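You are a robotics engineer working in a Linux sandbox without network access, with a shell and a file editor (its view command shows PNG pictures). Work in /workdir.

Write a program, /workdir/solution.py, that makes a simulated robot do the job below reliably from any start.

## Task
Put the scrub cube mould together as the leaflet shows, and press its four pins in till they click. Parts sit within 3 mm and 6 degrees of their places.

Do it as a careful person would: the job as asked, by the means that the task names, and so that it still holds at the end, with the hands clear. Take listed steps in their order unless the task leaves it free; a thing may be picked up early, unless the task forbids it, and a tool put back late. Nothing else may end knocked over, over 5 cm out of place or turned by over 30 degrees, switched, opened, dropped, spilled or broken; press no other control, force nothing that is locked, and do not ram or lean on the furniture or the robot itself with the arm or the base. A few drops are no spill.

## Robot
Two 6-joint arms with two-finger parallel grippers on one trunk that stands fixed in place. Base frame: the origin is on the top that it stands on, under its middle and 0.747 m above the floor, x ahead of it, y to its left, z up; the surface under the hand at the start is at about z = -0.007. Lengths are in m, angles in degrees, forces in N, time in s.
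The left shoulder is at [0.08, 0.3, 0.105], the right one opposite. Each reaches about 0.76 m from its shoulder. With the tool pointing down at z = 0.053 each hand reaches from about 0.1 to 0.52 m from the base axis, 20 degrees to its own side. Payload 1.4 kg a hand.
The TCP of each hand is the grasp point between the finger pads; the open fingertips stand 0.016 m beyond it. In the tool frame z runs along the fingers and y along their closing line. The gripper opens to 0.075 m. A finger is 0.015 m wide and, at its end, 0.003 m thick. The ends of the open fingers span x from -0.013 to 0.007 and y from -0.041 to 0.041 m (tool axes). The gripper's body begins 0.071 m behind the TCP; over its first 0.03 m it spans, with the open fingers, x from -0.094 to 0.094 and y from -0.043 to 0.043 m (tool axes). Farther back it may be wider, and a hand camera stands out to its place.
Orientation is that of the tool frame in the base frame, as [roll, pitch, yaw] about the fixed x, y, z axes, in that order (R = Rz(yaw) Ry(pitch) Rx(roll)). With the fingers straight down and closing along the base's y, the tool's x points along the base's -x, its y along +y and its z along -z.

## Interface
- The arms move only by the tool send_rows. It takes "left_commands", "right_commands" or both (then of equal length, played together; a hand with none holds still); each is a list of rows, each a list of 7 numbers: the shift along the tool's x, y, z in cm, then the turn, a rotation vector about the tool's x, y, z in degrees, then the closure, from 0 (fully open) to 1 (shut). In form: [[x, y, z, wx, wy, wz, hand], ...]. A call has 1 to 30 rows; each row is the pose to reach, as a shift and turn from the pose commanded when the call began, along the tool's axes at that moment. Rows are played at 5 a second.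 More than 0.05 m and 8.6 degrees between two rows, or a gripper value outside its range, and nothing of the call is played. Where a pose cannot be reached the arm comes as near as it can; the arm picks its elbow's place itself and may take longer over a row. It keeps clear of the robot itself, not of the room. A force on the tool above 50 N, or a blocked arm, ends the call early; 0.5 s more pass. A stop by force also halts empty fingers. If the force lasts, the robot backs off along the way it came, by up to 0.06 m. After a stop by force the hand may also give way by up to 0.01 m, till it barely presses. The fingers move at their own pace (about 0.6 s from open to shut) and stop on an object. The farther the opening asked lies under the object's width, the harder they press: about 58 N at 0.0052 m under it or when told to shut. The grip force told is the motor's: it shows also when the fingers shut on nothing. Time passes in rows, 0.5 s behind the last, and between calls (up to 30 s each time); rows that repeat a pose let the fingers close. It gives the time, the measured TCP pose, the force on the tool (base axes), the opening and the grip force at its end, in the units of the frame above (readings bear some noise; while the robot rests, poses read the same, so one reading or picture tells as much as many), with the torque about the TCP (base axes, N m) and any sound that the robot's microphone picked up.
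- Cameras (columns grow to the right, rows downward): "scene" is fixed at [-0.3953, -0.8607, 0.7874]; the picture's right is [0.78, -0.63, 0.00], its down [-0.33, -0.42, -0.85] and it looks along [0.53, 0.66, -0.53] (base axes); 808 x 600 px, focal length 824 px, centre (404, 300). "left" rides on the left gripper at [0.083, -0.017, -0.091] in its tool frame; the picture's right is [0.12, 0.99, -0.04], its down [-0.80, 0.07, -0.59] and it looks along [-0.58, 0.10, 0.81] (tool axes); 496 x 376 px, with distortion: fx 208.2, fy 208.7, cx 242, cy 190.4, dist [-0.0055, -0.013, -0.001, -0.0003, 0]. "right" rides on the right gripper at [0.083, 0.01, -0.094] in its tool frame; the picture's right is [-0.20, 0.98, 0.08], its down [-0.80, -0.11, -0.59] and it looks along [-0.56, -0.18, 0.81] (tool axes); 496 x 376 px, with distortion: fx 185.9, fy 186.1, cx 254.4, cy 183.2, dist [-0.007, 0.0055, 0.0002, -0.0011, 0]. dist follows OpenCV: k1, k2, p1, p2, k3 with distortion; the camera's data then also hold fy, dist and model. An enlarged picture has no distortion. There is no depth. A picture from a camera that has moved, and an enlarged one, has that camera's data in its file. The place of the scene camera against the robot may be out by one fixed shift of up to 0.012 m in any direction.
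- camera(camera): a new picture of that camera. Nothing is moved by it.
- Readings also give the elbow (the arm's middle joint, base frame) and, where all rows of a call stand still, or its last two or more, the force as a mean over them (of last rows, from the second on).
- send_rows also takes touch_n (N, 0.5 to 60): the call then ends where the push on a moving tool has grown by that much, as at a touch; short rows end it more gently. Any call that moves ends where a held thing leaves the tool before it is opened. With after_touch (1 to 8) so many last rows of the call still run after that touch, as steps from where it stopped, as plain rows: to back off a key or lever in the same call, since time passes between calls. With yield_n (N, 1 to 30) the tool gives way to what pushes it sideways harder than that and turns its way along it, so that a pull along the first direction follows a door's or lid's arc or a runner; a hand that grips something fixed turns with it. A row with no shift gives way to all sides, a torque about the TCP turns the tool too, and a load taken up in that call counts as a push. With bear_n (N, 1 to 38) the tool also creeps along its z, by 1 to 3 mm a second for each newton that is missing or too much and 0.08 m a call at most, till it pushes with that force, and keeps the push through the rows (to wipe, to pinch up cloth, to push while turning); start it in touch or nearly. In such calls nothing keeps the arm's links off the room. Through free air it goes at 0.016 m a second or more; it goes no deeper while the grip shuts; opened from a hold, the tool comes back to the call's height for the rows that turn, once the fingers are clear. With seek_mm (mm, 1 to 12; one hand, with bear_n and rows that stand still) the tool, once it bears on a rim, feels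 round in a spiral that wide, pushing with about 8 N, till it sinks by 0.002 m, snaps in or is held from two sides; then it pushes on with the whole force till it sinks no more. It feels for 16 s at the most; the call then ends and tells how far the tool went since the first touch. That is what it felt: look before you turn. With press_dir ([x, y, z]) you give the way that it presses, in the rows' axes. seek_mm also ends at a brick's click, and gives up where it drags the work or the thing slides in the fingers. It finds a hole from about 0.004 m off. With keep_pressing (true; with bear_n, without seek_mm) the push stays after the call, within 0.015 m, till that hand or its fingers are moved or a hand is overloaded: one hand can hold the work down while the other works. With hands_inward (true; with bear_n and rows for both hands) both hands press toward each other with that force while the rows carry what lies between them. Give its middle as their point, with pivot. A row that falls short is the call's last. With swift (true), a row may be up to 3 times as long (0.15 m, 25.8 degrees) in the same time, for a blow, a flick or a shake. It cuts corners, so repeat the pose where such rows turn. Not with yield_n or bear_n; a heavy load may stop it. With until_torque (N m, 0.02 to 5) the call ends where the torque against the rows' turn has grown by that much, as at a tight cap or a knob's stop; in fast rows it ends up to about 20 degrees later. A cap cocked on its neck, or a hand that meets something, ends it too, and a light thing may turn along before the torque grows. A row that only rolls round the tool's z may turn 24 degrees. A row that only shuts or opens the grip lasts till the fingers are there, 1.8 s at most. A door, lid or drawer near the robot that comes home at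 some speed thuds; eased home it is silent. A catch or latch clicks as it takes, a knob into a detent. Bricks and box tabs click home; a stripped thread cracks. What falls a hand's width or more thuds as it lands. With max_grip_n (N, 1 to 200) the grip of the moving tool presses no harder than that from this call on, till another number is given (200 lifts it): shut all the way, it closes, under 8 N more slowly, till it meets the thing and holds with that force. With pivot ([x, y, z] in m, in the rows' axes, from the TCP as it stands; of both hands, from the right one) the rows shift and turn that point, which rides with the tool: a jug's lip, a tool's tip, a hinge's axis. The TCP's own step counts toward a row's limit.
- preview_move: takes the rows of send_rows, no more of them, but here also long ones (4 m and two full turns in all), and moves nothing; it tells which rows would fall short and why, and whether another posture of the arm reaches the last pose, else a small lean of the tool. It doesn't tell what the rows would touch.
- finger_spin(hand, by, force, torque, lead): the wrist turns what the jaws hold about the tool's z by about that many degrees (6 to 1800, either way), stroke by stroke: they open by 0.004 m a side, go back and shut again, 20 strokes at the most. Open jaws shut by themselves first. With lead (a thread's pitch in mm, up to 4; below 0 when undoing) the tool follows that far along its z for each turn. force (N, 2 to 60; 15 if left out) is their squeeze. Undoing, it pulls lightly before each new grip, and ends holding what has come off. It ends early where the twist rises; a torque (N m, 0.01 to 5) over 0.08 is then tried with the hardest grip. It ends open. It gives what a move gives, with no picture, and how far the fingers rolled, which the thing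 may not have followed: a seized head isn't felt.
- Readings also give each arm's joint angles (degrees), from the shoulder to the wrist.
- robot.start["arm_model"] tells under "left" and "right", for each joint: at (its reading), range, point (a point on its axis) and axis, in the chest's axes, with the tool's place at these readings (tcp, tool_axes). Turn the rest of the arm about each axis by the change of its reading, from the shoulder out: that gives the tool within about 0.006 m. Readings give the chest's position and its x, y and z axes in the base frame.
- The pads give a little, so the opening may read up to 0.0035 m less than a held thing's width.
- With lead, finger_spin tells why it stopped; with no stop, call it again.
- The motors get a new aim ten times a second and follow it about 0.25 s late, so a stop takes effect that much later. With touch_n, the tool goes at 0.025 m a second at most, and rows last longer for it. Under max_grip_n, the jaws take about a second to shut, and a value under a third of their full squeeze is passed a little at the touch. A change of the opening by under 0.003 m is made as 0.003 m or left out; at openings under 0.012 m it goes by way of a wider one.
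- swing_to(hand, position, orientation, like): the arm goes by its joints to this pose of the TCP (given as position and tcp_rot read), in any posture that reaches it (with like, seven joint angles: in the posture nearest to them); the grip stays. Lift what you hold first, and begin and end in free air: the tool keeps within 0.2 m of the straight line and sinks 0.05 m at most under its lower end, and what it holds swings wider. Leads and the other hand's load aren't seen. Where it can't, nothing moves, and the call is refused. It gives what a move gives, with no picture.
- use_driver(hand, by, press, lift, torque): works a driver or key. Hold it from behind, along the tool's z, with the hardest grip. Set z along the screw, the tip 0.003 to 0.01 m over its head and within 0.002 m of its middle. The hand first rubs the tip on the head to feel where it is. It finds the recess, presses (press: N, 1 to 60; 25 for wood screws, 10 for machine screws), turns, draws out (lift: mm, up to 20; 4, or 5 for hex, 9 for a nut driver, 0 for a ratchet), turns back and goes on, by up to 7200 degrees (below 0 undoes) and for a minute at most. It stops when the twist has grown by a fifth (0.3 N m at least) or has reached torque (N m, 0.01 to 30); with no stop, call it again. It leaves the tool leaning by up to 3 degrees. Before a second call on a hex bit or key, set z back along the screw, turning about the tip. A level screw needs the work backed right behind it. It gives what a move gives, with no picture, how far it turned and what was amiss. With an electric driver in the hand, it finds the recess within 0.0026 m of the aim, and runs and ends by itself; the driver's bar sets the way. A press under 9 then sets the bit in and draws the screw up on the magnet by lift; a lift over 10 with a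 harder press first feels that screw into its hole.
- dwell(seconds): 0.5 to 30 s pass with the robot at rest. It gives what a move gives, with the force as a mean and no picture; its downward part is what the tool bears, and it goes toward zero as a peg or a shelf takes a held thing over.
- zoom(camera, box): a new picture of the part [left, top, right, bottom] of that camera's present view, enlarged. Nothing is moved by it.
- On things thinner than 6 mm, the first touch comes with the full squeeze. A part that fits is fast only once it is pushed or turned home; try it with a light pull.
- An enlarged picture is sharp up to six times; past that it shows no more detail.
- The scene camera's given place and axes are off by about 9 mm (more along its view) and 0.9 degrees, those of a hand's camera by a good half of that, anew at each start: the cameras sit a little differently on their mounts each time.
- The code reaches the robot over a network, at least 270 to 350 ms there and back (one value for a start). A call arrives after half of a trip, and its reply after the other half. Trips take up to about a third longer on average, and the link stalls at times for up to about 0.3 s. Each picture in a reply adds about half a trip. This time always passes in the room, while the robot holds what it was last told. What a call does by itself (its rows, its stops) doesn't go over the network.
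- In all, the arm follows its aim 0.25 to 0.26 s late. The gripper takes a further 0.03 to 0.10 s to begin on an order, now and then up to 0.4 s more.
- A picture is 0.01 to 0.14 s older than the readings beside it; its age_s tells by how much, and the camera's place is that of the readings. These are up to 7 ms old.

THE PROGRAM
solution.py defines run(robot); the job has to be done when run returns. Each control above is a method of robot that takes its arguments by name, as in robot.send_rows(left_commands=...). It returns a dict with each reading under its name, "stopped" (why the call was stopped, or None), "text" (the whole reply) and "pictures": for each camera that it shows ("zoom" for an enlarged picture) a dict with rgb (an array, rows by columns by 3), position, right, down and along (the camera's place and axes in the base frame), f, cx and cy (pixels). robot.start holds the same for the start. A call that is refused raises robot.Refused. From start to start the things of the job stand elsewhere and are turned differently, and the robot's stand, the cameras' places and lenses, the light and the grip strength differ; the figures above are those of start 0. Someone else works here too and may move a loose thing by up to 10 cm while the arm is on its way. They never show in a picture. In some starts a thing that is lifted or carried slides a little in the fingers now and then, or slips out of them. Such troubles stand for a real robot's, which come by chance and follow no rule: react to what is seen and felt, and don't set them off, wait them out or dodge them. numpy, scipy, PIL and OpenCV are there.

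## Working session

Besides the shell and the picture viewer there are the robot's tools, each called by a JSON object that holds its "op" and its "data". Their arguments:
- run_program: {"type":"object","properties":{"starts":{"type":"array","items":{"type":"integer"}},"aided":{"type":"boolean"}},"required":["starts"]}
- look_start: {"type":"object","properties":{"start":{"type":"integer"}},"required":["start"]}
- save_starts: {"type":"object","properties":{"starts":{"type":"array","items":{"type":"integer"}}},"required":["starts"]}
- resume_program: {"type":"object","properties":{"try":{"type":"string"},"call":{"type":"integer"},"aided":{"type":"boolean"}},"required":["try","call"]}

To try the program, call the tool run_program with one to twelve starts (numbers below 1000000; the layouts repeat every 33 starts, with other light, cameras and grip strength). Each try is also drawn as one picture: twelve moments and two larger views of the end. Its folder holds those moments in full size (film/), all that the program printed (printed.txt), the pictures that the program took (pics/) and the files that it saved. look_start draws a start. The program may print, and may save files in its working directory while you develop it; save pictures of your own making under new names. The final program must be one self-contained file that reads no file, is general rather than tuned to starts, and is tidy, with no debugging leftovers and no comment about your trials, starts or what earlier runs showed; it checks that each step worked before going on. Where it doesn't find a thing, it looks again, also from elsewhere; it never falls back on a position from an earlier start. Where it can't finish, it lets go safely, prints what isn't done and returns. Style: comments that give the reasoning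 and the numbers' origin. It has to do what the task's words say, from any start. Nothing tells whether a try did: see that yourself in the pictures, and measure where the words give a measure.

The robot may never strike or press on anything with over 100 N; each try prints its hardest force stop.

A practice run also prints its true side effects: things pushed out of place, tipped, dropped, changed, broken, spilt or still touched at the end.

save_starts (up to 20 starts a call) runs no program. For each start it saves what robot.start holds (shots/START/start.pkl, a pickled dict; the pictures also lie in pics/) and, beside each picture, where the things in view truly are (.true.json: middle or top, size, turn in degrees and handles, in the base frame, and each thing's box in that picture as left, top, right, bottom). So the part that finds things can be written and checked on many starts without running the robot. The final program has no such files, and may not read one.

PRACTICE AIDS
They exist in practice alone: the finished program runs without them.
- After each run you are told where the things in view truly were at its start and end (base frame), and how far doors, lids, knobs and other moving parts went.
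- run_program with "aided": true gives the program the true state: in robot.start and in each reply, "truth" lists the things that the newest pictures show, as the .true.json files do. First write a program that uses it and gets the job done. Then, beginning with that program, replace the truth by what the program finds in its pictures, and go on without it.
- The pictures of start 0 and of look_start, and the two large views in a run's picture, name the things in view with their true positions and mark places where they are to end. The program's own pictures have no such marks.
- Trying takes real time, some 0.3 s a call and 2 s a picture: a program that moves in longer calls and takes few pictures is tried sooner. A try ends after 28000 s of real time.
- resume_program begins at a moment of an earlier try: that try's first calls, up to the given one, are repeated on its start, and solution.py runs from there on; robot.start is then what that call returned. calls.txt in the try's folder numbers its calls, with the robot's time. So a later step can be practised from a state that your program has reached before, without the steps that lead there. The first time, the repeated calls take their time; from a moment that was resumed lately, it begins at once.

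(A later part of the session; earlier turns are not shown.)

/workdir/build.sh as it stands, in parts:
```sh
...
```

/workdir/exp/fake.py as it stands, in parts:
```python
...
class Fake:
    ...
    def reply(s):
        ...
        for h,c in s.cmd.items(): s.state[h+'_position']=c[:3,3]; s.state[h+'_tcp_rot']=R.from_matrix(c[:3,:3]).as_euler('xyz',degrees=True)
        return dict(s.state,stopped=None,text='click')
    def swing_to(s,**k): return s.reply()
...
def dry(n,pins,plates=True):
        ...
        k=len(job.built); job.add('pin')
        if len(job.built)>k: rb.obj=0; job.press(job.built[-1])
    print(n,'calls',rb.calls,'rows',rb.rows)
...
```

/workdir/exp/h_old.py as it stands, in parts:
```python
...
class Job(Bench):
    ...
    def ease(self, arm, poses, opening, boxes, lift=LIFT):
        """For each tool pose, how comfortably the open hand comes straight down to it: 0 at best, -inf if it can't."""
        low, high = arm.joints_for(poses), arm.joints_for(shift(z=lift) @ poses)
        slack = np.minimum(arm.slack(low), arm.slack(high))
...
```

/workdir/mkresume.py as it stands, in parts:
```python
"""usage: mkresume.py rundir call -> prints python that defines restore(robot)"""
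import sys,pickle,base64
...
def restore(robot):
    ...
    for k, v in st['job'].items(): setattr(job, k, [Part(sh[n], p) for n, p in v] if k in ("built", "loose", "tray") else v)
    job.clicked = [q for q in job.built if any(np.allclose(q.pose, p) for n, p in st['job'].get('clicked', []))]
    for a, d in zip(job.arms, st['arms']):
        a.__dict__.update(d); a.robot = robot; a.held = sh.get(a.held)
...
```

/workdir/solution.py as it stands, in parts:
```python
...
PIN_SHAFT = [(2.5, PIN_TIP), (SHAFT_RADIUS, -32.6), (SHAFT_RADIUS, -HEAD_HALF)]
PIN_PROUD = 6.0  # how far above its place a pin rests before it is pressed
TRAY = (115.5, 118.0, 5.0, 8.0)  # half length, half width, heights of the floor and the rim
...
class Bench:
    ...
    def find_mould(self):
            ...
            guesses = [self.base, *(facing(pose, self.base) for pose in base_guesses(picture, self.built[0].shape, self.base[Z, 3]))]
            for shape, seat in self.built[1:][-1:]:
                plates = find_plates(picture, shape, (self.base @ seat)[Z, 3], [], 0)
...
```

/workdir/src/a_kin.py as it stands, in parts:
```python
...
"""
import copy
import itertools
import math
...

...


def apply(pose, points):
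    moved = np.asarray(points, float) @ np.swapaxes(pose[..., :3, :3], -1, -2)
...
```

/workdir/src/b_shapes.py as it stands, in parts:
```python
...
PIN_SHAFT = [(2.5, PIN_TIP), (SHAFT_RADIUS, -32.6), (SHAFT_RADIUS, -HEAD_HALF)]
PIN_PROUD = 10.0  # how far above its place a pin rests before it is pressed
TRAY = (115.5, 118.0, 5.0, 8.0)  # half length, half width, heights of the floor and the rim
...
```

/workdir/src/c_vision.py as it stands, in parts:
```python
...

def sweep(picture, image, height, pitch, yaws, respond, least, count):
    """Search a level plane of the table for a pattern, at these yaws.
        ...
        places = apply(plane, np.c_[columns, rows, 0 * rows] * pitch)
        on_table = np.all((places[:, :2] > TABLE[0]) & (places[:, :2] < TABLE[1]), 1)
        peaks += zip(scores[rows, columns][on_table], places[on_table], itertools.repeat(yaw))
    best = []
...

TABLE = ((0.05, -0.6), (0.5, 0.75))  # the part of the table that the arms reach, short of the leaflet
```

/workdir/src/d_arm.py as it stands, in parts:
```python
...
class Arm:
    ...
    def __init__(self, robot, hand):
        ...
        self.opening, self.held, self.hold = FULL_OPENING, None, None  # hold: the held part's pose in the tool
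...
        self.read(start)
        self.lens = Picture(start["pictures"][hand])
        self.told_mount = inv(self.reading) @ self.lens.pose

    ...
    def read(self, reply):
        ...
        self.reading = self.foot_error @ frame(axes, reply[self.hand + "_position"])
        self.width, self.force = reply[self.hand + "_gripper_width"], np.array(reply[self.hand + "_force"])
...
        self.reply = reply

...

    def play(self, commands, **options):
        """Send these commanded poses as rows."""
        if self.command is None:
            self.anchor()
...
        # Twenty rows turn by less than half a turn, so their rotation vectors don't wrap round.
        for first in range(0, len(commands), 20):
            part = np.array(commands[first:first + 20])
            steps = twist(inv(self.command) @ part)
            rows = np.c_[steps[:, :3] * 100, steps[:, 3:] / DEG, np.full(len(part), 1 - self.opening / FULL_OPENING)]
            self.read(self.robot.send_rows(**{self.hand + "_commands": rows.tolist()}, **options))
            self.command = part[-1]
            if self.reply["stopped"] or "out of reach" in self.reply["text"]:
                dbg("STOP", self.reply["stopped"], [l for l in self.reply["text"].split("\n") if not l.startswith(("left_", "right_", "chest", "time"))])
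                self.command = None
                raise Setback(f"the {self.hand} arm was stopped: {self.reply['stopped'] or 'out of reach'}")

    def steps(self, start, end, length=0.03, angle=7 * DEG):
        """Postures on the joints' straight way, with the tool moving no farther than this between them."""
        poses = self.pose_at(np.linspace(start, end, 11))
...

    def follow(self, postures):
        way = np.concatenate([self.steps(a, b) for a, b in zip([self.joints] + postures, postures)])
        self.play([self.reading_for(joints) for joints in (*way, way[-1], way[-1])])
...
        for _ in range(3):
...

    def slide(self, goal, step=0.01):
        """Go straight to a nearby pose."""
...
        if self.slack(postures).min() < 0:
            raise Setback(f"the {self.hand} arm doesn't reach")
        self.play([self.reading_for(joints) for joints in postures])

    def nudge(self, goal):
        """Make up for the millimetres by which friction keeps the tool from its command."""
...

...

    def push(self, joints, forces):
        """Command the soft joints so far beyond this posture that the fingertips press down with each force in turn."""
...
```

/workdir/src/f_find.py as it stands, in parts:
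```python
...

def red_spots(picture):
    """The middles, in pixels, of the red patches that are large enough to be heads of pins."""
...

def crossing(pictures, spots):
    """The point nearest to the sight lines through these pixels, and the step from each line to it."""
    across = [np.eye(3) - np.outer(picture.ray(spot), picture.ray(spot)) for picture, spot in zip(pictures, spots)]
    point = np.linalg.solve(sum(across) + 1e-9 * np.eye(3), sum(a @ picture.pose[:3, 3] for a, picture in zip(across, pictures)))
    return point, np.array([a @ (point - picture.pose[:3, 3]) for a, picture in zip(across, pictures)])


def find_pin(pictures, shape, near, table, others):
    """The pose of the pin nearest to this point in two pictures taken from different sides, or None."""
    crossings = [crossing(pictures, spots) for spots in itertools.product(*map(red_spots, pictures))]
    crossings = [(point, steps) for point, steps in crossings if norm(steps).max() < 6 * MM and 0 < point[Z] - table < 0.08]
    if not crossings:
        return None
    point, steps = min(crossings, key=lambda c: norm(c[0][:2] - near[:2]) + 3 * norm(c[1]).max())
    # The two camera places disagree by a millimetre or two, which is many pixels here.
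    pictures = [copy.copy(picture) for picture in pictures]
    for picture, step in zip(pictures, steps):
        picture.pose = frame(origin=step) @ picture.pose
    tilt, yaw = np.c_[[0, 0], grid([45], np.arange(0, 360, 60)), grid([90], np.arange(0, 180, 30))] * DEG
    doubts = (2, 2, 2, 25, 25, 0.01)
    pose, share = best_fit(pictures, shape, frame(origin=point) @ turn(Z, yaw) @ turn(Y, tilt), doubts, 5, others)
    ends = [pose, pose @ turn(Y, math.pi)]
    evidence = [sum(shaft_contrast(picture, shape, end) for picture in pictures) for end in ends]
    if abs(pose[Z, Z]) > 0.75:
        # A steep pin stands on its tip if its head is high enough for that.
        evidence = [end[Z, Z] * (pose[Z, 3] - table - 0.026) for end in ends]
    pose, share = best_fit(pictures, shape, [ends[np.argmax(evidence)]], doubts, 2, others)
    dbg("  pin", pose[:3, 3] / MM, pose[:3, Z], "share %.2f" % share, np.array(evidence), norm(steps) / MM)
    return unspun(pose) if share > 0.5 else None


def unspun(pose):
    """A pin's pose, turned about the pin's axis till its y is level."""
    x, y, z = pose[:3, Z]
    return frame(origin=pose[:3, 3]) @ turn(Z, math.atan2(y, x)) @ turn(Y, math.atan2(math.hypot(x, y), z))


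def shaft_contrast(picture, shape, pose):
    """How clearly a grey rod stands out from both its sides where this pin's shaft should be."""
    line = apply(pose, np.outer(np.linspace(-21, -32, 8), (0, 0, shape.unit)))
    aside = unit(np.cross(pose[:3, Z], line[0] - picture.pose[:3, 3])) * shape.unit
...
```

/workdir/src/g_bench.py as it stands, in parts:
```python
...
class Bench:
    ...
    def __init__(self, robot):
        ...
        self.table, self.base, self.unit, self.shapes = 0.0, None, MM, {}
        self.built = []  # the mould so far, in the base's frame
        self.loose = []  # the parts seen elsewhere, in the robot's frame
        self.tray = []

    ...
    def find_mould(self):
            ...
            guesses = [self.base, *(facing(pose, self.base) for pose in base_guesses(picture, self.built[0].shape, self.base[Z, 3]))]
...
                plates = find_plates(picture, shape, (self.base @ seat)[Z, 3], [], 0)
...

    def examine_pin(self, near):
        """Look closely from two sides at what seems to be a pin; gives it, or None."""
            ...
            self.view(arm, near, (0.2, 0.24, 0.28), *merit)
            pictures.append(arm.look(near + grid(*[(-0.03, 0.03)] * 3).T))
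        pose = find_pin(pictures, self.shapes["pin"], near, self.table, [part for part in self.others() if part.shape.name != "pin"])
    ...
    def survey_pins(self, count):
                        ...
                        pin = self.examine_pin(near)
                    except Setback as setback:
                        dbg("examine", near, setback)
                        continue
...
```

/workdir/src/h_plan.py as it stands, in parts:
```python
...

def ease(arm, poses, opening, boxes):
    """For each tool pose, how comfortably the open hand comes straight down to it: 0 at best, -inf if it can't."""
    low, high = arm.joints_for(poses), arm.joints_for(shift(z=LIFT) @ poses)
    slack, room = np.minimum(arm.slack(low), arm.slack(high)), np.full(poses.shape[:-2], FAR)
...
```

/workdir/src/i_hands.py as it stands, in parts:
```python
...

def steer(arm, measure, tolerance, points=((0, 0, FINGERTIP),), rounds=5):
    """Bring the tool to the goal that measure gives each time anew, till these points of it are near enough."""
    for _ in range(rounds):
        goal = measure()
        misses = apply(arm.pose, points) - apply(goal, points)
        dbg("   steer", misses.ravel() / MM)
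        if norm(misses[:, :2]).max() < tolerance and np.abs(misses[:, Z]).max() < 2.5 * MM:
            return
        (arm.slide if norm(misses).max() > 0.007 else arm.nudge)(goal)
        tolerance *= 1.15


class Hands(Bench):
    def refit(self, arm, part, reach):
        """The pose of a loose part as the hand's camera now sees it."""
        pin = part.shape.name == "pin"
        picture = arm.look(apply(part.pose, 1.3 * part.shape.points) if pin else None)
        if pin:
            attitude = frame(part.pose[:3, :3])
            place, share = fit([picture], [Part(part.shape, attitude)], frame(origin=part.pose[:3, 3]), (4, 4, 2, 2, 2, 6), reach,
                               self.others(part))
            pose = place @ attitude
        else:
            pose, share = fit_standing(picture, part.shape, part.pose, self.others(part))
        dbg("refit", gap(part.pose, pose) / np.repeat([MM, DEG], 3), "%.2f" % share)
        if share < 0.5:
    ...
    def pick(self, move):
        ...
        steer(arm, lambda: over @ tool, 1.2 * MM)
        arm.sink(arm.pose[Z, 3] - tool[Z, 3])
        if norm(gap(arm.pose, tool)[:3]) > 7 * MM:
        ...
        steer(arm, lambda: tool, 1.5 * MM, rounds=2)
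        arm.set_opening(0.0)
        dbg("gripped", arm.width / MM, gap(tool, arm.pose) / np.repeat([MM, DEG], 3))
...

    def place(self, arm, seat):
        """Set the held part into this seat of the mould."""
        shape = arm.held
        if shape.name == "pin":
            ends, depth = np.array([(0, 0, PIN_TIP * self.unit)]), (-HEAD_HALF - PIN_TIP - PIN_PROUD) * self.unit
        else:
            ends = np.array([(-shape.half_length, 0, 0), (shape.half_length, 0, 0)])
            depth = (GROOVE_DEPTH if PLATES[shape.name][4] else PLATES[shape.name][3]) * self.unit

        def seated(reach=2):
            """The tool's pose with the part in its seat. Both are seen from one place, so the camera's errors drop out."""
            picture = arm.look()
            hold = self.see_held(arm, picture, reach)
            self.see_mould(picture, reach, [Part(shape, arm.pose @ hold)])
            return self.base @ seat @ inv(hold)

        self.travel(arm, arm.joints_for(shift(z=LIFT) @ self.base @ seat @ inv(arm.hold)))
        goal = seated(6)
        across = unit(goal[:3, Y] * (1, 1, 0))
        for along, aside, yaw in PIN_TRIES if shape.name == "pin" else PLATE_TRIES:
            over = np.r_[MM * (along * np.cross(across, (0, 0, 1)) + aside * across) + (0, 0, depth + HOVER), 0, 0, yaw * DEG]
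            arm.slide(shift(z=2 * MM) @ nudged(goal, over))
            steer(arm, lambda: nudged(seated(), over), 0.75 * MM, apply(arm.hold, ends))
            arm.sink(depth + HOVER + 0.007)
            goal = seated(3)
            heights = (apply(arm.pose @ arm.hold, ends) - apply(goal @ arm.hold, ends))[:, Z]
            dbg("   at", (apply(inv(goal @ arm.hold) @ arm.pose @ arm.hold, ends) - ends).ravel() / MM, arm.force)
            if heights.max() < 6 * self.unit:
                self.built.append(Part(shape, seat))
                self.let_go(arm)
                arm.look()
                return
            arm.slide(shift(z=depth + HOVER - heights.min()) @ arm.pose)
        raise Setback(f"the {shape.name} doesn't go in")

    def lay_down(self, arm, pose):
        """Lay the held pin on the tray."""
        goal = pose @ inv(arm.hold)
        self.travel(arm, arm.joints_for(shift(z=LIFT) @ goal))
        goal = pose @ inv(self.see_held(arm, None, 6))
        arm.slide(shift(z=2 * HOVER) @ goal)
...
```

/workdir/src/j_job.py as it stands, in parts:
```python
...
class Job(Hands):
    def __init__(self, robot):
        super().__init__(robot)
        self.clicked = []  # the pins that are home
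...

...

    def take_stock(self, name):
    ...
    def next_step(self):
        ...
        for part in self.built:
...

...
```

```bash
cd /workdir && cp -r src /tmp/src_015 && python3 - <<'E'
from sub import *
sub('b','PIN_PROUD = 6.0','PIN_PROUD = 10.0')
# --- arm
sub('d','''        self.read(start)
        self.command = None
''','''        self.command, self.heard_click = None, False
        self.read(start)
''')
sub('d','''        self.width, self.force = reply[self.hand + "_gripper_width"], np.array(reply[self.hand + "_force"])
''','''        self.width, self.force = reply[self.hand + "_gripper_width"], np.array(reply[self.hand + "_force"])
        self.heard_click |= any(word in str(reply.get("heard")) for word in ("click", "snap"))
''')
between('d','    def play(self','    def steps(','''    def play(self, commands, **options):
        """Send these commanded poses as rows."""
        if self.command is None:
            self.anchor()
        # A way that begins where the tool is may begin more than a row's length from where it was told to be.
        commands = [*straight(self.command, commands[0], 0.04, 8 * DEG), *commands[1:]]
        # Twenty rows turn by less than half a turn, so their rotation vectors don't wrap round.
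        for first in range(0, len(commands), 20):
            part = np.array(commands[first:first + 20])
            steps = twist(inv(self.command) @ part)
            rows = np.c_[steps[:, :3] * 100, steps[:, 3:] / DEG, np.full(len(part), 1 - self.opening / FULL_OPENING)]
            self.read(self.robot.send_rows(**{self.hand + "_commands": rows.tolist()}, **options))
            self.command = part[-1]
            if self.reply["stopped"] or "out of reach" in self.reply["text"]:
                dbg("STOP", self.reply["stopped"], [l for l in self.reply["text"].split("\\n") if not l.startswith(("left_", "right_", "chest", "time"))])
                self.command = None
                raise Setback(f"the {self.hand} arm was stopped: {self.reply['stopped'] or 'out of reach'}")

''')
between('d','    def follow(self','    def nudge(','''    def follow(self, postures):
        way = np.concatenate([self.steps(a, b) for a, b in zip([self.joints] + postures, postures)])
        self.play([self.reading_for(joints) for joints in (*way, way[-1], way[-1])])
        # After a long turn the wrist may still be on its way.
        for _ in range(3):
            if norm(gap(self.reading, self.command)[3:]) > 1.7 * DEG:
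                self.play([self.command] * 2)

    def slide(self, goal, step=0.01):
        """Go straight to a nearby pose."""
        postures = self.joints_for(straight(self.pose, goal, step, 5 * DEG))
        if self.slack(postures).min() < 0:
            raise Setback(f"the {self.hand} arm doesn't reach")
        self.play([self.reading_for(joints) for joints in postures])

''')
between('d','    def sink(self','    def push(','''    def sink(self, goal, beyond):
        """Lower the command slowly to this far under the goal's height, keeping the side steps that nudges have added."""
        depth = self.command[Z, 3] - self.reading[Z, 3] + self.pose[Z, 3] - goal[Z, 3] + beyond
        self.play(straight(self.command, shift(z=-depth) @ self.command, 0.003, DEG))

''')
sub('a','''def apply(pose, points):''','''def straight(pose, goal, length, angle):
    """Poses on the straight way to the goal, no farther apart than this."""
    way = gap(pose, goal)
    count = math.ceil(max(norm(way[:3]) / length, norm(way[3:]) / angle) + 1e-6)
    return np.array([nudged(pose, way * k / count) for k in range(1, count + 1)])


def apply(pose, points):''')
sub('g','for shape, seat in self.built[1:][-1:]:','for shape, seat in [part for part in self.built if part.shape.name in PLATES][-1:]:')
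E
python3 - <<'E'
import sys; sys.path.insert(0,'/workdir')
import os; os.chdir('/workdir')
from dev import *
from scipy.spatial.transform import Rotation as R
# rest angle errors after calls (reading vs. command) in run 015: distribution
S=loadsrc()
for s in (3,10):
    log,notes=loadlog('runs/015_start%d'%s)
    cmd={}; out=[]
    for name,kw,r in log:
        if name=='swing_to': cmd[kw['hand']]=S.frame(R.from_euler('xyz',kw['orientation'],degrees=True).as_matrix(),kw['position'])
        if name=='send_rows':
            for h in cmd:
                if h+'_commands' in kw:
                    row=np.array(kw[h+'_commands'][-1]); cmd[h]=cmd[h]@S.motion(np.r_[row[:3]/100,row[3:6]*S.DEG])
                    rd=S.frame(R.from_euler('xyz',r[h+'_tcp_rot'],degrees=True).as_matrix(),r[h+'_position'])
                    if len(kw[h+'_commands'])>5 and kw[h+'_commands'][-1]==kw[h+'_commands'][-3]: out.append(S.norm(S.gap(rd,cmd[h])[3:])/S.DEG)
    print(s,np.percentile(out,[50,90,99,100]))
E
```

```text
3 [0.456  0.7311 1.1513 1.3439]
10 [0.4861 0.6892 0.8439 0.8907]
```

```bash
cd /workdir && python3 - <<'E'
from sub import *
between('f','def red_spots(','def crossing(','''def red_mask(picture):
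    red = cv2.GaussianBlur(picture.rgb[..., 0], (0, 0), 1.0)
    return np.uint8((picture.strength("red", 1.0) > 15 + 0.4 * red) & (picture.hidden == 0))


def red_spots(picture):
    """The middles, in pixels, of the red patches that are large enough to be heads of pins."""
    _, _, stats, middles = cv2.connectedComponentsWithStats(red_mask(picture))
    return middles[1:][stats[1:, cv2.CC_STAT_AREA] > (0.007 / 0.35 * picture.f) ** 2]


''')
between('f','def find_pin(','def unspun(','''def find_pins(pictures, shape, near, table, others):
    """The poses of the pin nearest to this point and of those that touch it, in two pictures from different sides."""
    crossings = [crossing(pictures, spots) for spots in itertools.product(*map(red_spots, pictures))]
    crossings = [(point, steps) for point, steps in crossings if norm(steps).max() < 6 * MM and 0 < point[Z] - table < 0.08]
    if not crossings:
        return []
    point, steps = min(crossings, key=lambda c: norm(c[0][:2] - near[:2]) + 3 * norm(c[1]).max())
    # The two camera places disagree by a millimetre or two, which is many pixels here.
    pictures = [copy.copy(picture) for picture in pictures]
    for picture, step in zip(pictures, steps):
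        picture.pose = frame(origin=step) @ picture.pose
    # Heads that touch make one red patch, so lying pins are also tried all round its middle.
    bearing, out, yaw, tilt = np.c_[[0, 0, 0, 0], grid([0], [0], range(0, 360, 60), [45]), grid([0], [0], range(0, 180, 30), [90]),
                                    grid(range(0, 360, 45), [0.013], range(0, 180, 30), [90])]
    guesses = frame(origin=point) @ turn(Z, bearing * DEG) @ shift(x=out) @ turn(Z, yaw * DEG) @ turn(Y, tilt * DEG)
    doubts, masks, pins = (3, 3, 3, 25, 25, 0.01), [red_mask(picture) for picture in pictures], []
    for pose, share in sorted((best_fit(pictures, shape, [guess], doubts, 5, others) for guess in guesses), key=lambda f: -f[1]):
        core = apply(pose, grid((-4, 4), (-4, 4), range(-12, 13, 4)).T * shape.unit)
        red = np.mean([sample(mask, picture.project(core)) for mask, picture in zip(masks, pictures)])
        if share > 0.35 and red > (0.8 if pins else 0.5) and all(norm(pose[:3, 3] - pin[:3, 3]) > 0.9 * shape.thickness for pin in pins):
            ends = [pose, pose @ turn(Y, math.pi)]
            evidence = [sum(shaft_contrast(picture, shape, end) for picture in pictures) for end in ends]
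            if abs(pose[Z, Z]) > 0.75:
                # A steep pin stands on its tip if its head is high enough for that.
                evidence = [end[Z, Z] * (pose[Z, 3] - table - 0.026) for end in ends]
            pose, share = best_fit(pictures, shape, [ends[np.argmax(evidence)]], doubts, 2, others)
            dbg("  pin", pose[:3, 3] / MM, pose[:3, Z], "share %.2f red %.2f" % (share, red), np.array(evidence), norm(steps) / MM)
            if share > 0.5:
                pins.append(unspun(pose))
    return pins


''')
between('g','    def examine_pin(',None,'''    def examine_pins(self, near):
        """Look closely from two sides at what seems to be a pin, and note the pins that are there."""
        arm, pictures = self.arms[int(near[Y] < 0)], []

        def apart(postures, sights):
            first = unit(near - pictures[0].pose[:3, 3])
            return np.minimum(np.arccos(np.clip(sights @ first, -1, 1)), 40 * DEG) - sights[:, Z]

        for merit in ((), (apart,)):
            self.view(arm, near, (0.2, 0.24, 0.28), *merit)
            pictures.append(arm.look(near + grid(*[(-0.035, 0.035)] * 3).T))
        for pose in find_pins(pictures, self.shapes["pin"], near, self.table, [part for part in self.others() if part.shape.name != "pin"]):
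            if np.all(norm(self.known_pins() - pose[:3, 3]) > 0.012):
                self.loose.append(Part(self.shapes["pin"], pose))

    def known_pins(self):
        return np.reshape([part.pose[:3, 3] for part in self.others() if part.shape.name == "pin"], (-1, 3))

    def survey_pins(self, count):
        """Look for pins until this many loose ones are known."""
        self.loose = [part for part in self.loose if part.shape.name != "pin"]
        for picture in self.outlooks(1):
            for spot in red_spots(picture):
                eye, ray = picture.pose[:3, 3], picture.ray(spot)
                near = eye + ray * (self.table + 0.025 - eye[Z]) / min(ray[Z], -0.01)
                if on_table(near) and np.all(norm(np.cross(self.known_pins() - eye, ray)) > 0.014):
                    with contextlib.suppress(Setback):
                        self.examine_pins(near)
            if len(self.loose_parts("pin")) >= count:
                return
''')
sub('a','import copy\n','import contextlib\nimport copy\n')
sub('c','''        on_table = np.all((places[:, :2] > TABLE[0]) & (places[:, :2] < TABLE[1]), 1)
        peaks += zip(scores[rows, columns][on_table], places[on_table], itertools.repeat(yaw))''','''        peaks += zip(scores[rows, columns][on_table(places)], places[on_table(places)], itertools.repeat(yaw))''')
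sub('c','''

TABLE = ((0.05, -0.6), (0.5, 0.75))  # the part of the table that the arms reach, short of the leaflet
''','')
sub('c','''def sweep(''','''TABLE = ((0.0, -0.6), (0.5, 0.8))  # the part of the table that the arms reach, short of the leaflet


def on_table(points):
    return np.all((points[..., :2] > TABLE[0]) & (points[..., :2] < TABLE[1]), -1)


def sweep(''')
E
cat > exp/k20.py <<'E'
"""re-run find_pins on logged close pairs; compare with truth"""
import sys,time; sys.path.insert(0,'.')
from dev import *
S=loadsrc(); np.set_printoptions(precision=2,suppress=True); S.keep=lambda *a,**k:None; S.dbg=lambda *a:out.append(a)
for run in sys.argv[1:]:
    log,notes=loadlog('runs/'+run); P=pics(S,log,notes)
    st=[(i,k['job']) for i,n,k in notes if n=='state']
    pairs={}
    for i,n,k in notes:
        if n=='fit' and k['members'][0][0]=='pin' and len({u[0] for u in k['uv']})==2: pairs.setdefault(tuple(u[0] for u in k['uv']),k)
    for (a,b),k in pairs.items():
        job=[j for i,j in st if i<=a][-1]; sc=job['unit']/S.MM; shape=S.pin_shape(sc)
        others=[S.Part(S.base_shape(sc) if n=='base' else S.plate_shape(n,sc),p) for n,p in k['others']]
        out=[]; t0=time.time(); pins=S.find_pins([P[a],P[b]],shape,k['guess'][:3,3],job['table'],others)
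        T=[t for l in log[a-8:b+8] for t in l[2].get('truth',[]) if t['name']=='locking pin']
        print(run,a,b,'%.1fs'%(time.time()-t0))
        for o in out: print('    ',*o[1:5])
        for p in pins:
            c=S.apply(p,(0,0,-10*job['unit']))
            if T:
                t=min(T,key=lambda t:S.norm(c-t['centre'])); print('       err',(c-t['centre'])*1000,'tilt',t['tilt'],round(np.degrees(np.arccos(p[2,2]))))
E
python3 exp/k20.py 015_start3 015_start10 015_start11
```

```text
015_start3 266 269 3.3s
     [190.24 407.75  -2.71] [0.99 0.11 0.01] share 0.63 red 1.00 [0.   0.85]
     [219.18 418.84 -14.03] [ 0.44  0.9  -0.04] share 0.40 red 0.89 [0.23 0.  ]
       err [ 6.71  5.54 -7.84] tilt 90 89
015_start3 271 273 3.7s
     [126.97 228.05  10.92] [-0.97 -0.06 -0.24] share 0.72 red 0.95 [0.   0.36]
       err [8.25 0.64 3.46] tilt 102 104
015_start3 275 278 3.8s
     [181.34 183.63  39.59] [ 0. -0.  1.] share 0.80 red 0.93 [ 0.02 -0.02]
       err [ 9.31 -0.37 -4.01] tilt 0 0
015_start3 283 286 3.2s
     [219.31 413.9    2.66] [ 0.44  0.89 -0.14] share 0.69 red 1.00 [0.14 0.  ]
     [190.2  403.57  -2.68] [0.99 0.14 0.05] share 0.66 red 1.00 [0.   1.08]
       err [ 5.67  0.49 -4.84] tilt 99 98
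       err [ 6.72  1.03 -8.22] tilt 90 87
015_start3 290 292 3.2s
     [221.6  417.98   0.34] [ 0.43  0.89 -0.15] share 0.69 red 1.00 [0.24 0.  ]
     [189.78 407.72  -0.2 ] [ 1.    0.04 -0.04] share 0.42 red 0.98 [0.   0.29]
       err [ 8.04  4.54 -7.07] tilt 99 99
015_start3 299 302 3.4s
     [216.74 409.71   0.71] [ 0.43  0.89 -0.15] share 0.45 red 0.86 [0. 0.]
     [216.78 410.    -0.9 ] [0.45 0.89 0.05] share 0.39 red 0.88 [0. 0.]
     [191.35 403.34  -7.86] [0.98 0.14 0.17] share 0.47 red 0.98 [0.   0.46]
015_start10 286 289 3.9s
     [213.59 312.33  34.51] [0.02 0.   1.  ] share 0.76 red 1.00 [ 0.02 -0.02]
       err [-9.6   4.32 -0.43] tilt 0 1
015_start10 291 293 3.5s
     [192.96 359.11   8.13] [ 0.   -1.   -0.01] share 0.81 red 0.98 [0.19 0.7 ]
       err [-10.04   4.05   0.27] tilt 90 91
015_start10 295 298 4.0s
     [235.54 406.43  31.74] [ 0.01 -0.02  1.  ] share 0.92 red 0.89 [ 0.02 -0.02]
       err [-10.56   3.6    0.8 ] tilt 0 1
015_start10 302 305 3.4s
     [192.02 494.91  11.31] [0.03 0.98 0.21] share 0.82 red 1.00 [0.85 0.  ]
       err [-12.29   5.2    1.23] tilt 79 78
015_start11 343 346 4.0s
     [241.38 261.07  33.38] [-0.   -0.03  1.  ] share 0.79 red 0.93 [ 0.02 -0.02]
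       err [-8.61  0.4  -2.62] tilt 0 2
015_start11 348 351 3.9s
     [246.19 312.43  34.76] [0.   0.01 1.  ] share 0.73 red 1.00 [ 0.02 -0.02]
       err [-7.82  1.38 -1.25] tilt 0 0
015_start11 353 356 3.9s
     [249.98 360.78  34.54] [ 0.02 -0.01  1.  ] share 0.79 red 0.98 [ 0.02 -0.02]
       err [-8.24 -0.08 -1.46] tilt 0 2
015_start11 360 363 3.4s
     [ 40.55 457.34   0.39] [ 0.08  1.   -0.05] share 0.83 red 1.00 [0.85 0.  ]
       err [-9.21  1.37  0.84] tilt 90 93
```

```bash
cd /workdir && python3 show.py -r -k 0.6 -c 4 015_start3 266 269 283 286 290 292 299 302
```

```text
(no output)
```

View /workdir/v/show.png

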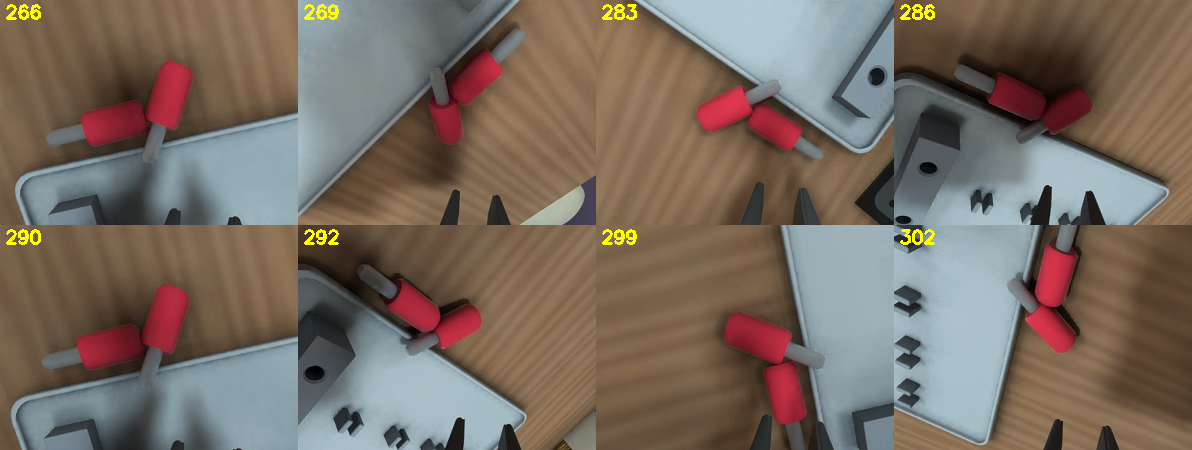

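```bash
cd /workdir && python3 - <<'E'
from sub import *
sub('g','(-0.035, 0.035)','(-0.03, 0.03)')
between('f','def crossing(','def unspun(','''def crossing(pictures, spots):
    """The point nearest to the sight lines through these pixels, by how much they miss it, and the pictures shifted
    so that they don't: two camera places disagree by a millimetre or two, which is many pixels when enlarged."""
    across = [np.eye(3) - np.outer(picture.ray(spot), picture.ray(spot)) for picture, spot in zip(pictures, spots)]
    point = np.linalg.solve(sum(across) + 1e-9 * np.eye(3), sum(a @ picture.pose[:3, 3] for a, picture in zip(across, pictures)))
    steps = [a @ (point - picture.pose[:3, 3]) for a, picture in zip(across, pictures)]
    pictures = [copy.copy(picture) for picture in pictures]
    for picture, step in zip(pictures, steps):
        picture.pose = frame(origin=step) @ picture.pose
    return point, norm(steps).max(), pictures


PIN_DOUBTS = (3, 3, 3, 25, 25, 0.01)


def find_pins(pictures, shape, near, table, others):
    """The poses of the pin nearest to this point and of those that touch it, in two pictures from different sides."""
    crossings = [crossing(pictures, spots) for spots in itertools.product(*map(red_spots, pictures))]
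    crossings = [(norm(point[:2] - near[:2]) + 3 * miss, point, shifted) for point, miss, shifted in crossings
                 if miss < 6 * MM and 0 < point[Z] - table < 0.08]
    if not crossings:
        return []
    _, point, pictures = min(crossings, key=lambda choice: choice[0])
    # Heads that touch make one red patch, so lying pins are also tried all round its middle.
    bearing, out, yaw, tilt = np.c_[[0, 0, 0, 0], grid([0], [0], range(0, 360, 60), [45]), grid([0], [0], range(0, 180, 30), [90]),
                                    grid(range(0, 360, 45), [0.013], range(0, 180, 30), [90])]
    guesses = frame(origin=point) @ turn(Z, bearing * DEG) @ shift(x=out) @ turn(Z, yaw * DEG) @ turn(Y, tilt * DEG)
    fits = [best_fit(pictures, shape, [guess], PIN_DOUBTS, 5, others) for guess in guesses]
    masks, pins = [red_mask(picture) for picture in pictures], []
    for pose, share in sorted(fits, key=lambda result: -result[1]):
        core = apply(pose, grid((-4, 4), (-4, 4), range(-12, 13, 4)).T * shape.unit)
        red = np.mean([sample(mask, picture.project(core)) for mask, picture in zip(masks, pictures)])
        if share > 0.2 and red > (0.8 if pins else 0.5) and all(norm(pose[:3, 3] - pin[:3, 3]) > 0.9 * shape.thickness for pin in pins):
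            pose, share = settle_pin(pictures, shape, pose, table, others)
            if share > 0.5:
                pins.append(pose)
    return pins


def settle_pin(pictures, shape, pose, table, others):
    """Refine a rough fit of a pin's head, and find out at which end the shaft is."""
    alone = [best_fit([picture], shape, [pose], PIN_DOUBTS, 4, others)[0] for picture in pictures]
    point, miss, pictures = crossing(pictures, [picture.project(seen[:3, 3]) for picture, seen in zip(pictures, alone)])
    pose, _ = best_fit(pictures, shape, [frame(pose[:3, :3], point)], PIN_DOUBTS, 3, others)
    ends = [pose, pose @ turn(Y, math.pi)]
    evidence = [sum(shaft_contrast(picture, shape, end) for picture in pictures) for end in ends]
    if abs(pose[Z, Z]) > 0.75:
        # A steep pin stands on its tip if its head is high enough for that.
        evidence = [end[Z, Z] * (pose[Z, 3] - table - 0.026) for end in ends]
    pose, share = best_fit(pictures, shape, [ends[np.argmax(evidence)]], PIN_DOUBTS, 2, others)
    dbg("  pin", pose[:3, 3] / MM, pose[:3, Z], "share %.2f" % share, np.array(evidence), "miss %.1f" % (miss / MM))
    return unspun(pose), share


''')
E
sed -i "s/o\[1:5\]/o[1:6]/; s/print('       err',(c-t\['centre'\])\*1000/print('       err',(c-t['centre'])*1000,'h %.1f'%((p[2,3]-job['table'])*1000)/" exp/k20.py; python3 exp/k20.py 015_start3 015_start10 015_start11
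```

```text
015_start3 266 269 4.0s
     [188.89 407.2   -0.76] [ 0.99  0.12 -0.02] share 0.82 [0.   0.83] miss 1.7
     [220.66 418.66  -3.31] [ 0.45  0.89 -0.09] share 0.64 [0.26 0.  ] miss 1.4
     [200.27 414.03 -11.56] [ 0.27  0.48 -0.84] share 0.28 [-0.03  0.03] miss 1.3
     [206.15 412.05  -9.92] [ 0.97 -0.01 -0.22] share 0.19 [0. 0.] miss 0.5
       err [ 5.37  4.88 -5.54] h 5.8 tilt 90 91
       err [  6.93   5.21 -11.4 ] h 3.2 tilt 99 95
015_start3 271 273 4.0s
     [127.01 228.16  10.02] [-0.98 -0.06 -0.2 ] share 0.82 [0.   0.36] miss 0.4
       err [8.39 0.78 2.12] h 16.6 tilt 102 101
015_start3 275 278 3.9s
     [181.33 183.55  39.58] [0. 0. 1.] share 0.79 [ 0.02 -0.02] miss 0.2
       err [ 9.28 -0.48 -4.02] h 46.1 tilt 0 0
015_start3 283 286 3.5s
     [219.73 414.52   2.06] [ 0.44  0.89 -0.14] share 0.73 [0.15 0.  ] miss 0.6
     [189.07 404.24   1.51] [ 0.99  0.13 -0.01] share 0.70 [0.   1.25] miss 1.6
       err [ 6.1   1.1  -5.45] h 8.6 tilt 99 98
       err [ 5.55  1.89 -3.4 ] h 8.1 tilt 90 91
015_start3 290 292 3.6s
     [221.63 417.99   0.35] [ 0.43  0.89 -0.16] share 0.73 [0.21 0.  ] miss 0.1
     [190.04 406.82  -0.79] [ 0.99  0.13 -0.01] share 0.88 [0.   0.91] miss 0.4
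       err [ 8.03  4.58 -6.96] h 6.9 tilt 99 99
       err [ 6.53  4.47 -5.64] h 5.8 tilt 90 91
015_start3 299 302 4.8s
     [216.77 410.19   1.25] [ 0.43  0.89 -0.15] share 0.48 [0. 0.] miss 0.7
     [216.8  410.14   1.12] [ 0.43  0.89 -0.15] share 0.48 [0. 0.] miss 0.5
     [187.5  403.7   -0.91] [ 0.99  0.12 -0.01] share 0.83 [0.   0.54] miss 1.0
     [218.79 416.87  -6.56] [0.45 0.85 0.27] share 0.47 [0.34 0.  ] miss 2.5
     [216.16 416.84  -1.4 ] [ 0.75  0.66 -0.03] share 0.33 [0. 0.] miss 0.5
     [213.53 408.44  -9.68] [1.   0.02 0.08] share 0.29 [0. 0.] miss 0.3
     [207.96 405.33 -17.1 ] [ 0.61  0.05 -0.79] share 0.26 [-0.03  0.03] miss 0.7
     [207.43 407.98   1.06] [0.87 0.01 0.49] share 0.29 [0. 0.] miss 0.1
     [218.39 410.6   -9.43] [ 0.85  0.49 -0.17] share 0.28 [0. 0.] miss 0.7
     [206.7  408.16  -7.36] [ 0.98 -0.01 -0.18] share 0.27 [0. 0.] miss 0.3
     [206.79 408.32  -2.68] [ 0.91  0.34 -0.25] share 0.24 [0. 0.] miss 0.8
       err [ 3.97  1.44 -5.79] h 5.6 tilt 90 91
015_start10 286 289 3.7s
     [213.66 312.3   34.43] [ 0.02 -0.    1.  ] share 0.83 [ 0.02 -0.02] miss 0.2
       err [-9.54  4.33 -0.51] h 44.3 tilt 0 1
015_start10 291 293 3.2s
     [193.03 359.14   8.05] [ 0.   -1.   -0.01] share 0.78 [0.19 0.67] miss 0.0
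       err [-9.97  4.09  0.19] h 17.9 tilt 90 91
015_start10 295 298 3.8s
     [235.43 406.22  31.73] [ 0.02 -0.    1.  ] share 0.89 [ 0.02 -0.02] miss 0.3
       err [-10.74   3.24   0.79] h 41.6 tilt 0 1
015_start10 302 305 3.3s
     [192.08 494.87  11.47] [0.03 0.98 0.21] share 0.83 [0.83 0.  ] miss 0.2
       err [-12.21   5.16   1.39] h 21.3 tilt 79 78
015_start11 343 346 4.0s
     [241.5  260.64  33.41] [ 0. -0.  1.] share 0.85 [ 0.02 -0.02] miss 0.3
       err [-8.52 -0.35 -2.59] h 41.7 tilt 0 0
015_start11 348 351 3.9s
     [246.13 312.4   34.76] [0.01 0.01 1.  ] share 0.76 [ 0.02 -0.02] miss 0.2
       err [-7.96  1.35 -1.24] h 43.1 tilt 0 1
015_start11 353 356 3.9s
     [250.01 360.77  34.61] [ 0.02 -0.01  1.  ] share 0.84 [ 0.02 -0.02] miss 0.2
       err [-8.2  -0.12 -1.39] h 42.9 tilt 0 1
015_start11 360 363 3.4s
     [ 40.49 457.29   0.24] [ 0.08  1.   -0.03] share 0.87 [0.85 0.  ] miss 0.1
       err [-9.31  1.32  0.55] h 8.6 tilt 90 92
```

```bash
cd /workdir && python3 - <<'E'
from sub import *
sub('f','''    dbg("  pin", pose''','''    pose[Z, 3] = max(pose[Z, 3], table + 0.4 * shape.thickness)
    dbg("  pin", pose''')
sub('h','''def ease(arm, poses, opening, boxes):''','''def ease(arm, poses, opening, boxes, lift=LIFT):''')
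sub('h','''arm.joints_for(shift(z=LIFT) @ poses)''','''arm.joints_for(shift(z=lift) @ poses)''')
between('i','def steer(','class Hands','''def steer(arm, measure, tolerance, points=((0, 0, FINGERTIP),), rounds=5):
    """Bring the tool to the goal that measure gives each time anew, till these points of it are near enough."""
    for _ in range(rounds):
        goal = measure()
        misses = apply(arm.pose, points) - apply(goal, points)
        dbg("   steer", misses.ravel() / MM)
        if norm(misses[:, :2]).max() < tolerance and np.abs(misses[:, Z]).max() < tolerance + 1.5 * MM:
            break
        (arm.slide if norm(misses).max() > 0.007 else arm.nudge)(goal)
        tolerance *= 1.15
    return goal


def feet(shape):
    """A pin's tip, or the two ends of a plate's lower edge."""
    if shape.name == "pin":
        return np.array([(0, 0, PIN_TIP * shape.unit)])
    return np.array([(-shape.half_length, 0, 0), (shape.half_length, 0, 0)])


''')
sub('i','''            pose, share = fit_standing(picture, part.shape, part.pose, self.others(part))
''','''            # What one arm has seen may be as much as 8 mm elsewhere for the other.
            guesses = part.pose @ shift(y=np.array([0, -reach, reach]) * MM)
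            pose, _ = best_fit([picture], part.shape, guesses, (8, 4, 1.5, 0.2, 0.2, 2), 6, self.others(part))
            pose, share = fit_standing(picture, part.shape, pose, self.others(part))
''')
between('i','        arm.sink(arm.pose[Z, 3] - tool[Z, 3])','        arm.set_opening(0.0)','''        arm.sink(tool, 1.5 * MM)
        if norm(gap(arm.pose, tool)[:3]) > 9 * MM:
            raise Setback(f"the fingers have met something beside the {shape.name}")
        steer(arm, lambda: tool, (1.2 if shape.name == "pin" else 2.5) * MM, rounds=2)
''')
between('i','    def place(self',None,'''    def place(self, arm, seat):
        """Set the held part into this seat of the mould."""
        shape, ends = arm.held, feet(arm.held)
        if shape.name == "pin":
            depth, tries = (-HEAD_HALF - PIN_TIP - PIN_PROUD) * self.unit, PIN_TRIES
        else:
            depth, tries = (GROOVE_DEPTH if PLATES[shape.name][4] else PLATES[shape.name][3]) * self.unit, PLATE_TRIES

        def seated(reach=2):
            """The tool's pose with the part in its seat. Both are seen from one place, so the camera's errors drop out."""
            picture = arm.look()
            hold = self.see_held(arm, picture, reach)
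            self.see_mould(picture, reach, [Part(shape, arm.pose @ hold)])
            return self.base @ seat @ inv(hold)

        self.travel(arm, arm.joints_for(shift(z=LIFT) @ self.base @ seat @ inv(arm.hold)))
        for along, aside, yaw in tries:
            goal = seated(6)
            across = unit(goal[:3, Y] * (1, 1, 0))
            over = np.r_[MM * (along * np.cross(across, (0, 0, 1)) + aside * across) + (0, 0, depth + HOVER), 0, 0, yaw * DEG]
            arm.slide(shift(z=2 * MM) @ nudged(goal, over))
            goal = steer(arm, lambda: nudged(seated(), over), 0.75 * MM, apply(arm.hold, ends))
            # 7 mm too far makes the soft arm push with about 3 N.
            arm.sink(goal, depth + HOVER + 0.007)
            # Little is seen of a part that is in, so the hold measured before is the truer one.
            hold, goal = arm.hold, seated(3)
            heights = (apply(arm.pose @ arm.hold, ends) - apply(goal @ arm.hold, ends))[:, Z]
            dbg("   at", (apply(inv(goal @ arm.hold) @ arm.pose @ arm.hold, ends) - ends).ravel() / MM, arm.force)
            if heights.max() < min(0.6 * depth, 0.012):
                self.built.append(Part(shape, seat))
                self.unchecked = True
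                self.let_go(arm)
                return
            arm.hold = hold
            arm.slide(shift(z=depth + 2 * HOVER - heights.min()) @ arm.pose)
        raise Setback(f"the {shape.name} doesn't go in")

    def lay_down(self, arm, pose):
        """Lay the held pin on the tray."""
        self.travel(arm, arm.joints_for(shift(z=LIFT) @ pose @ inv(arm.hold)))
        goal = pose @ inv(self.see_held(arm, None, 6))
        arm.slide(shift(z=2 * HOVER) @ goal)
        arm.sink(goal, 0.005)
        dbg("laid", gap(goal, arm.pose)[:3] / MM, arm.force)
        self.loose.append(Part(arm.held, unspun(pose)))
        self.let_go(arm)

    def press(self, point, most):
        """Push down on this point of the mould with the shut fingertips, with this force at most, till a click."""
        tools = shift(*point) @ pointing_down(np.arange(0, 360, 15) * DEG) @ shift(PINCH[X, 3], 0, -FINGERTIP - HOVER)
        merits = np.array([ease(arm, self.base @ tools, 0, self.boxes(arm), 0.015) - norm(apply(self.base, point) - arm.shoulder[:3, 3])
                           for arm in self.arms])
        if merits.max() == -np.inf:
            raise Setback("no hand reaches the place to press")
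        arm, tool = self.arms[merits.max(1).argmax()], tools[merits.max(0).argmax()]
        self.travel(arm, arm.joints_for(shift(z=0.015) @ self.base @ tool), opening=0.0)

        def measure(reach=2):
            self.see_mould(arm.look(), reach)
            return self.base @ tool

        arm.slide(shift(z=2 * MM) @ measure(6))
        arm.sink(steer(arm, measure, 1.0 * MM), HOVER)
        joints, arm.heard_click = arm.joints_for(arm.command), False
        for force in range(4, most + 1, 4):
            arm.push(joints, (force - 2, force))
            off = apply(arm.pose, (0, 0, FINGERTIP)) - apply(self.base @ tool, (0, 0, FINGERTIP))
            dbg("push", force, off / MM, arm.force, arm.reply.get("heard"))
            # Farther aside than this, the fingertips are about to slide off.
            if arm.heard_click or norm(off[:2]) > 0.007:
                break
        arm.push(joints, np.linspace(force, 0, 6))
        self.withdraw(arm)
        return arm.heard_click

    def rises(self, part):
        """How far the feet of a part of the mould stand above their places, seen from a slant."""
        shape, middle = part.shape, apply(self.base @ part.pose, part.shape.points.mean(0))
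        arm = self.arms[int(middle[Y] < 0)]
        slant = (lambda sights: sights[:, Z]) if shape.name == "pin" else lambda sights: np.abs(sights @ (self.base @ part.pose)[:3, Y])
        self.view(arm, middle, (0.24, 0.28), lambda postures, sights: slant(sights))
        picture = arm.look(apply(self.base, self.built[0].shape.points))
        self.see_mould(picture, 6)
        rest = [Part(other.shape, self.base @ other.pose) for other in self.built if other is not part]
        guesses = self.base @ part.pose @ shift(z=np.array([0, 5, 10, -5, -10]) * MM)
        pose, share = best_fit([picture], shape, guesses, (0.5, 0.3, 5, 0.3, 2, 0.2), 3, rest)
        rises = apply(inv(self.base @ part.pose) @ pose, feet(shape))[:, Z] - feet(shape)[:, Z]
        dbg("rises", shape.name, rises / MM, "%.2f" % share)
        if share < 0.5:
            raise Setback(f"the {shape.name} isn't to be seen in its place")
        return rises
''')
sub('g','''        self.built = []  # the mould so far, in the base's frame
''','''        self.built = []  # the mould so far, in the base's frame
        self.unchecked = False  # whether its last part has yet to be found home
''')
sub('j','''        self.clicked = []  # the pins that are home
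''','')
sub('j','''    def take_stock(self''','''    def bring_home(self, name):
        """See to it that the part set in last is all the way down."""
        part = self.built[-1]
        if name == "pin":
            # Push fits take up to 32 N, and a quarter of the commanded force is lost to the joints' friction.
            clicked = self.press(apply(part.pose, (0, 0, HEAD_HALF * self.unit)), 48)
            rises = self.rises(part) + PIN_PROUD * self.unit
            if rises.max() > (4 if clicked else 1.5) * MM:
                raise Setback("the pin hasn't gone home")
            part.pose[Z, 3] -= PIN_PROUD * self.unit
        else:
            rises = self.rises(part)
            if rises.max() > 3 * MM:
                self.press(apply(part.pose, feet(part.shape)[rises.argmax()] / 2 + (0, 0, part.shape.height)) + (0, 0, rises.max()), 12)
                raise Setback(f"the {name} stood proud")
        self.unchecked = False

    def take_stock(self''')
sub('j','''        for part in self.built:
            if part.shape.name == "pin" and not any(part is pin for pin in self.clicked):
                return self.press, part
''','''        if self.unchecked:
            return self.bring_home, self.built[-1].shape.name
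''')
sub('j','''            except Setback as setback:
                dbg("SETBACK"''','''            except (Setback, self.arms[0].robot.Refused) as setback:
                dbg("SETBACK"''')
sub('mkresume.py','''    job.clicked = [q for q in job.built if any(np.allclose(q.pose, p) for n, p in st['job'].get('clicked', []))]
''','')
sub('exp/fake.py',"text='click')","text='',heard='snap')")
sub('exp/fake.py',"if len(job.built)>k: rb.obj=0; job.press(job.built[-1])","if len(job.built)>k: rb.obj=0; job.rises=lambda p:np.array([-.01]); job.bring_home('pin')")
E
./build.sh src/[a-y]_*.py && python3 exp/fake.py 0 10 2>&1 | tail -32
```

```text
MOVE end wall right -2.1 [ 338. -289.   -2.] lean 10 [78.4  0.   0. ]
MOVE end wall right -2.1 [ 383. -293.   -2.] lean 10 [-78.4   0.    0. ]
MOVE cross divider right -2.1 [ 216. -279.   -2.] lean 10 [0. 0. 0.]
MOVE cross divider right -2.1 [ 241. -276.   -2.] lean 10 [37.8  0.   0. ]
MOVE cross divider right -2.1 [ 296. -286.   -2.] lean 10 [-37.8   0.    0. ]
MOVE pin right -1.1 [218.  171.   35.3] lean 20 [78.4 83.1 33.5]
MOVE pin left -0.5 [219.  218.   35.3] lean 10 [-78.4  83.1  33.5]
MOVE pin left -0.0 [221.  266.   35.3] lean 0 [-78.4 -83.1  33.5]
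MOVE pin left -0.0 [222.  313.   35.3] lean 0 [ 78.4 -83.1  33.5]
0 calls 187 rows 1427
8s
MOVE side wall left -0.0 [356. 382.  -4.] lean 0 [  0.  -62.4  -9.9]
MOVE side wall left -0.0 [398. 382.  -4.] lean 0 [ 0.  62.4 -9.9]
MOVE long divider left -0.0 [271. 382.  -4.] lean 0 [  0.  -19.8  -9.9]
MOVE long divider left -0.0 [313. 382.  -4.] lean 0 [ 0.  19.8 -9.9]
MOVE end wall left -2.8 [ 355. -133.   -4.] lean 30 [-82.2  -0.    0. ]
MOVE end wall right -1.6 [ 402. -141.   -4.] lean 10 [82.2  0.   0. ]
MOVE cross divider left -1.6 [ 228. -112.   -4.] lean 10 [-39.6   0.    0. ]
MOVE cross divider left -1.6 [ 270. -119.   -4.] lean 20 [0. 0. 0.]
MOVE cross divider right -1.6 [ 312. -126.   -4.] lean 20 [39.6  0.   0. ]
MOVE pin left -0.5 [223.  308.   34.7] lean 10 [82.2 87.1 35.1]
MOVE pin left -0.0 [246.  403.   30.7] lean 0 [-82.2 -87.1  35.1]
Traceback (most recent call last):
  File "/workdir/exp/fake.py", line 50, in <module>
    t0=time.time(); dry(n,somepins); print('%.0fs'%(time.time()-t0))
                    ~~~^^^^^^^^^^^^
  File "/workdir/exp/fake.py", line 38, in dry
    k=len(job.built); job.add('pin')
                      ~~~~~~~^^^^^^^
  File "src/j_job.py", line 84, in add
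    raise Setback(f"no arm can carry a {name} to its place")
sol.Setback: no arm can carry a pin to its place
```

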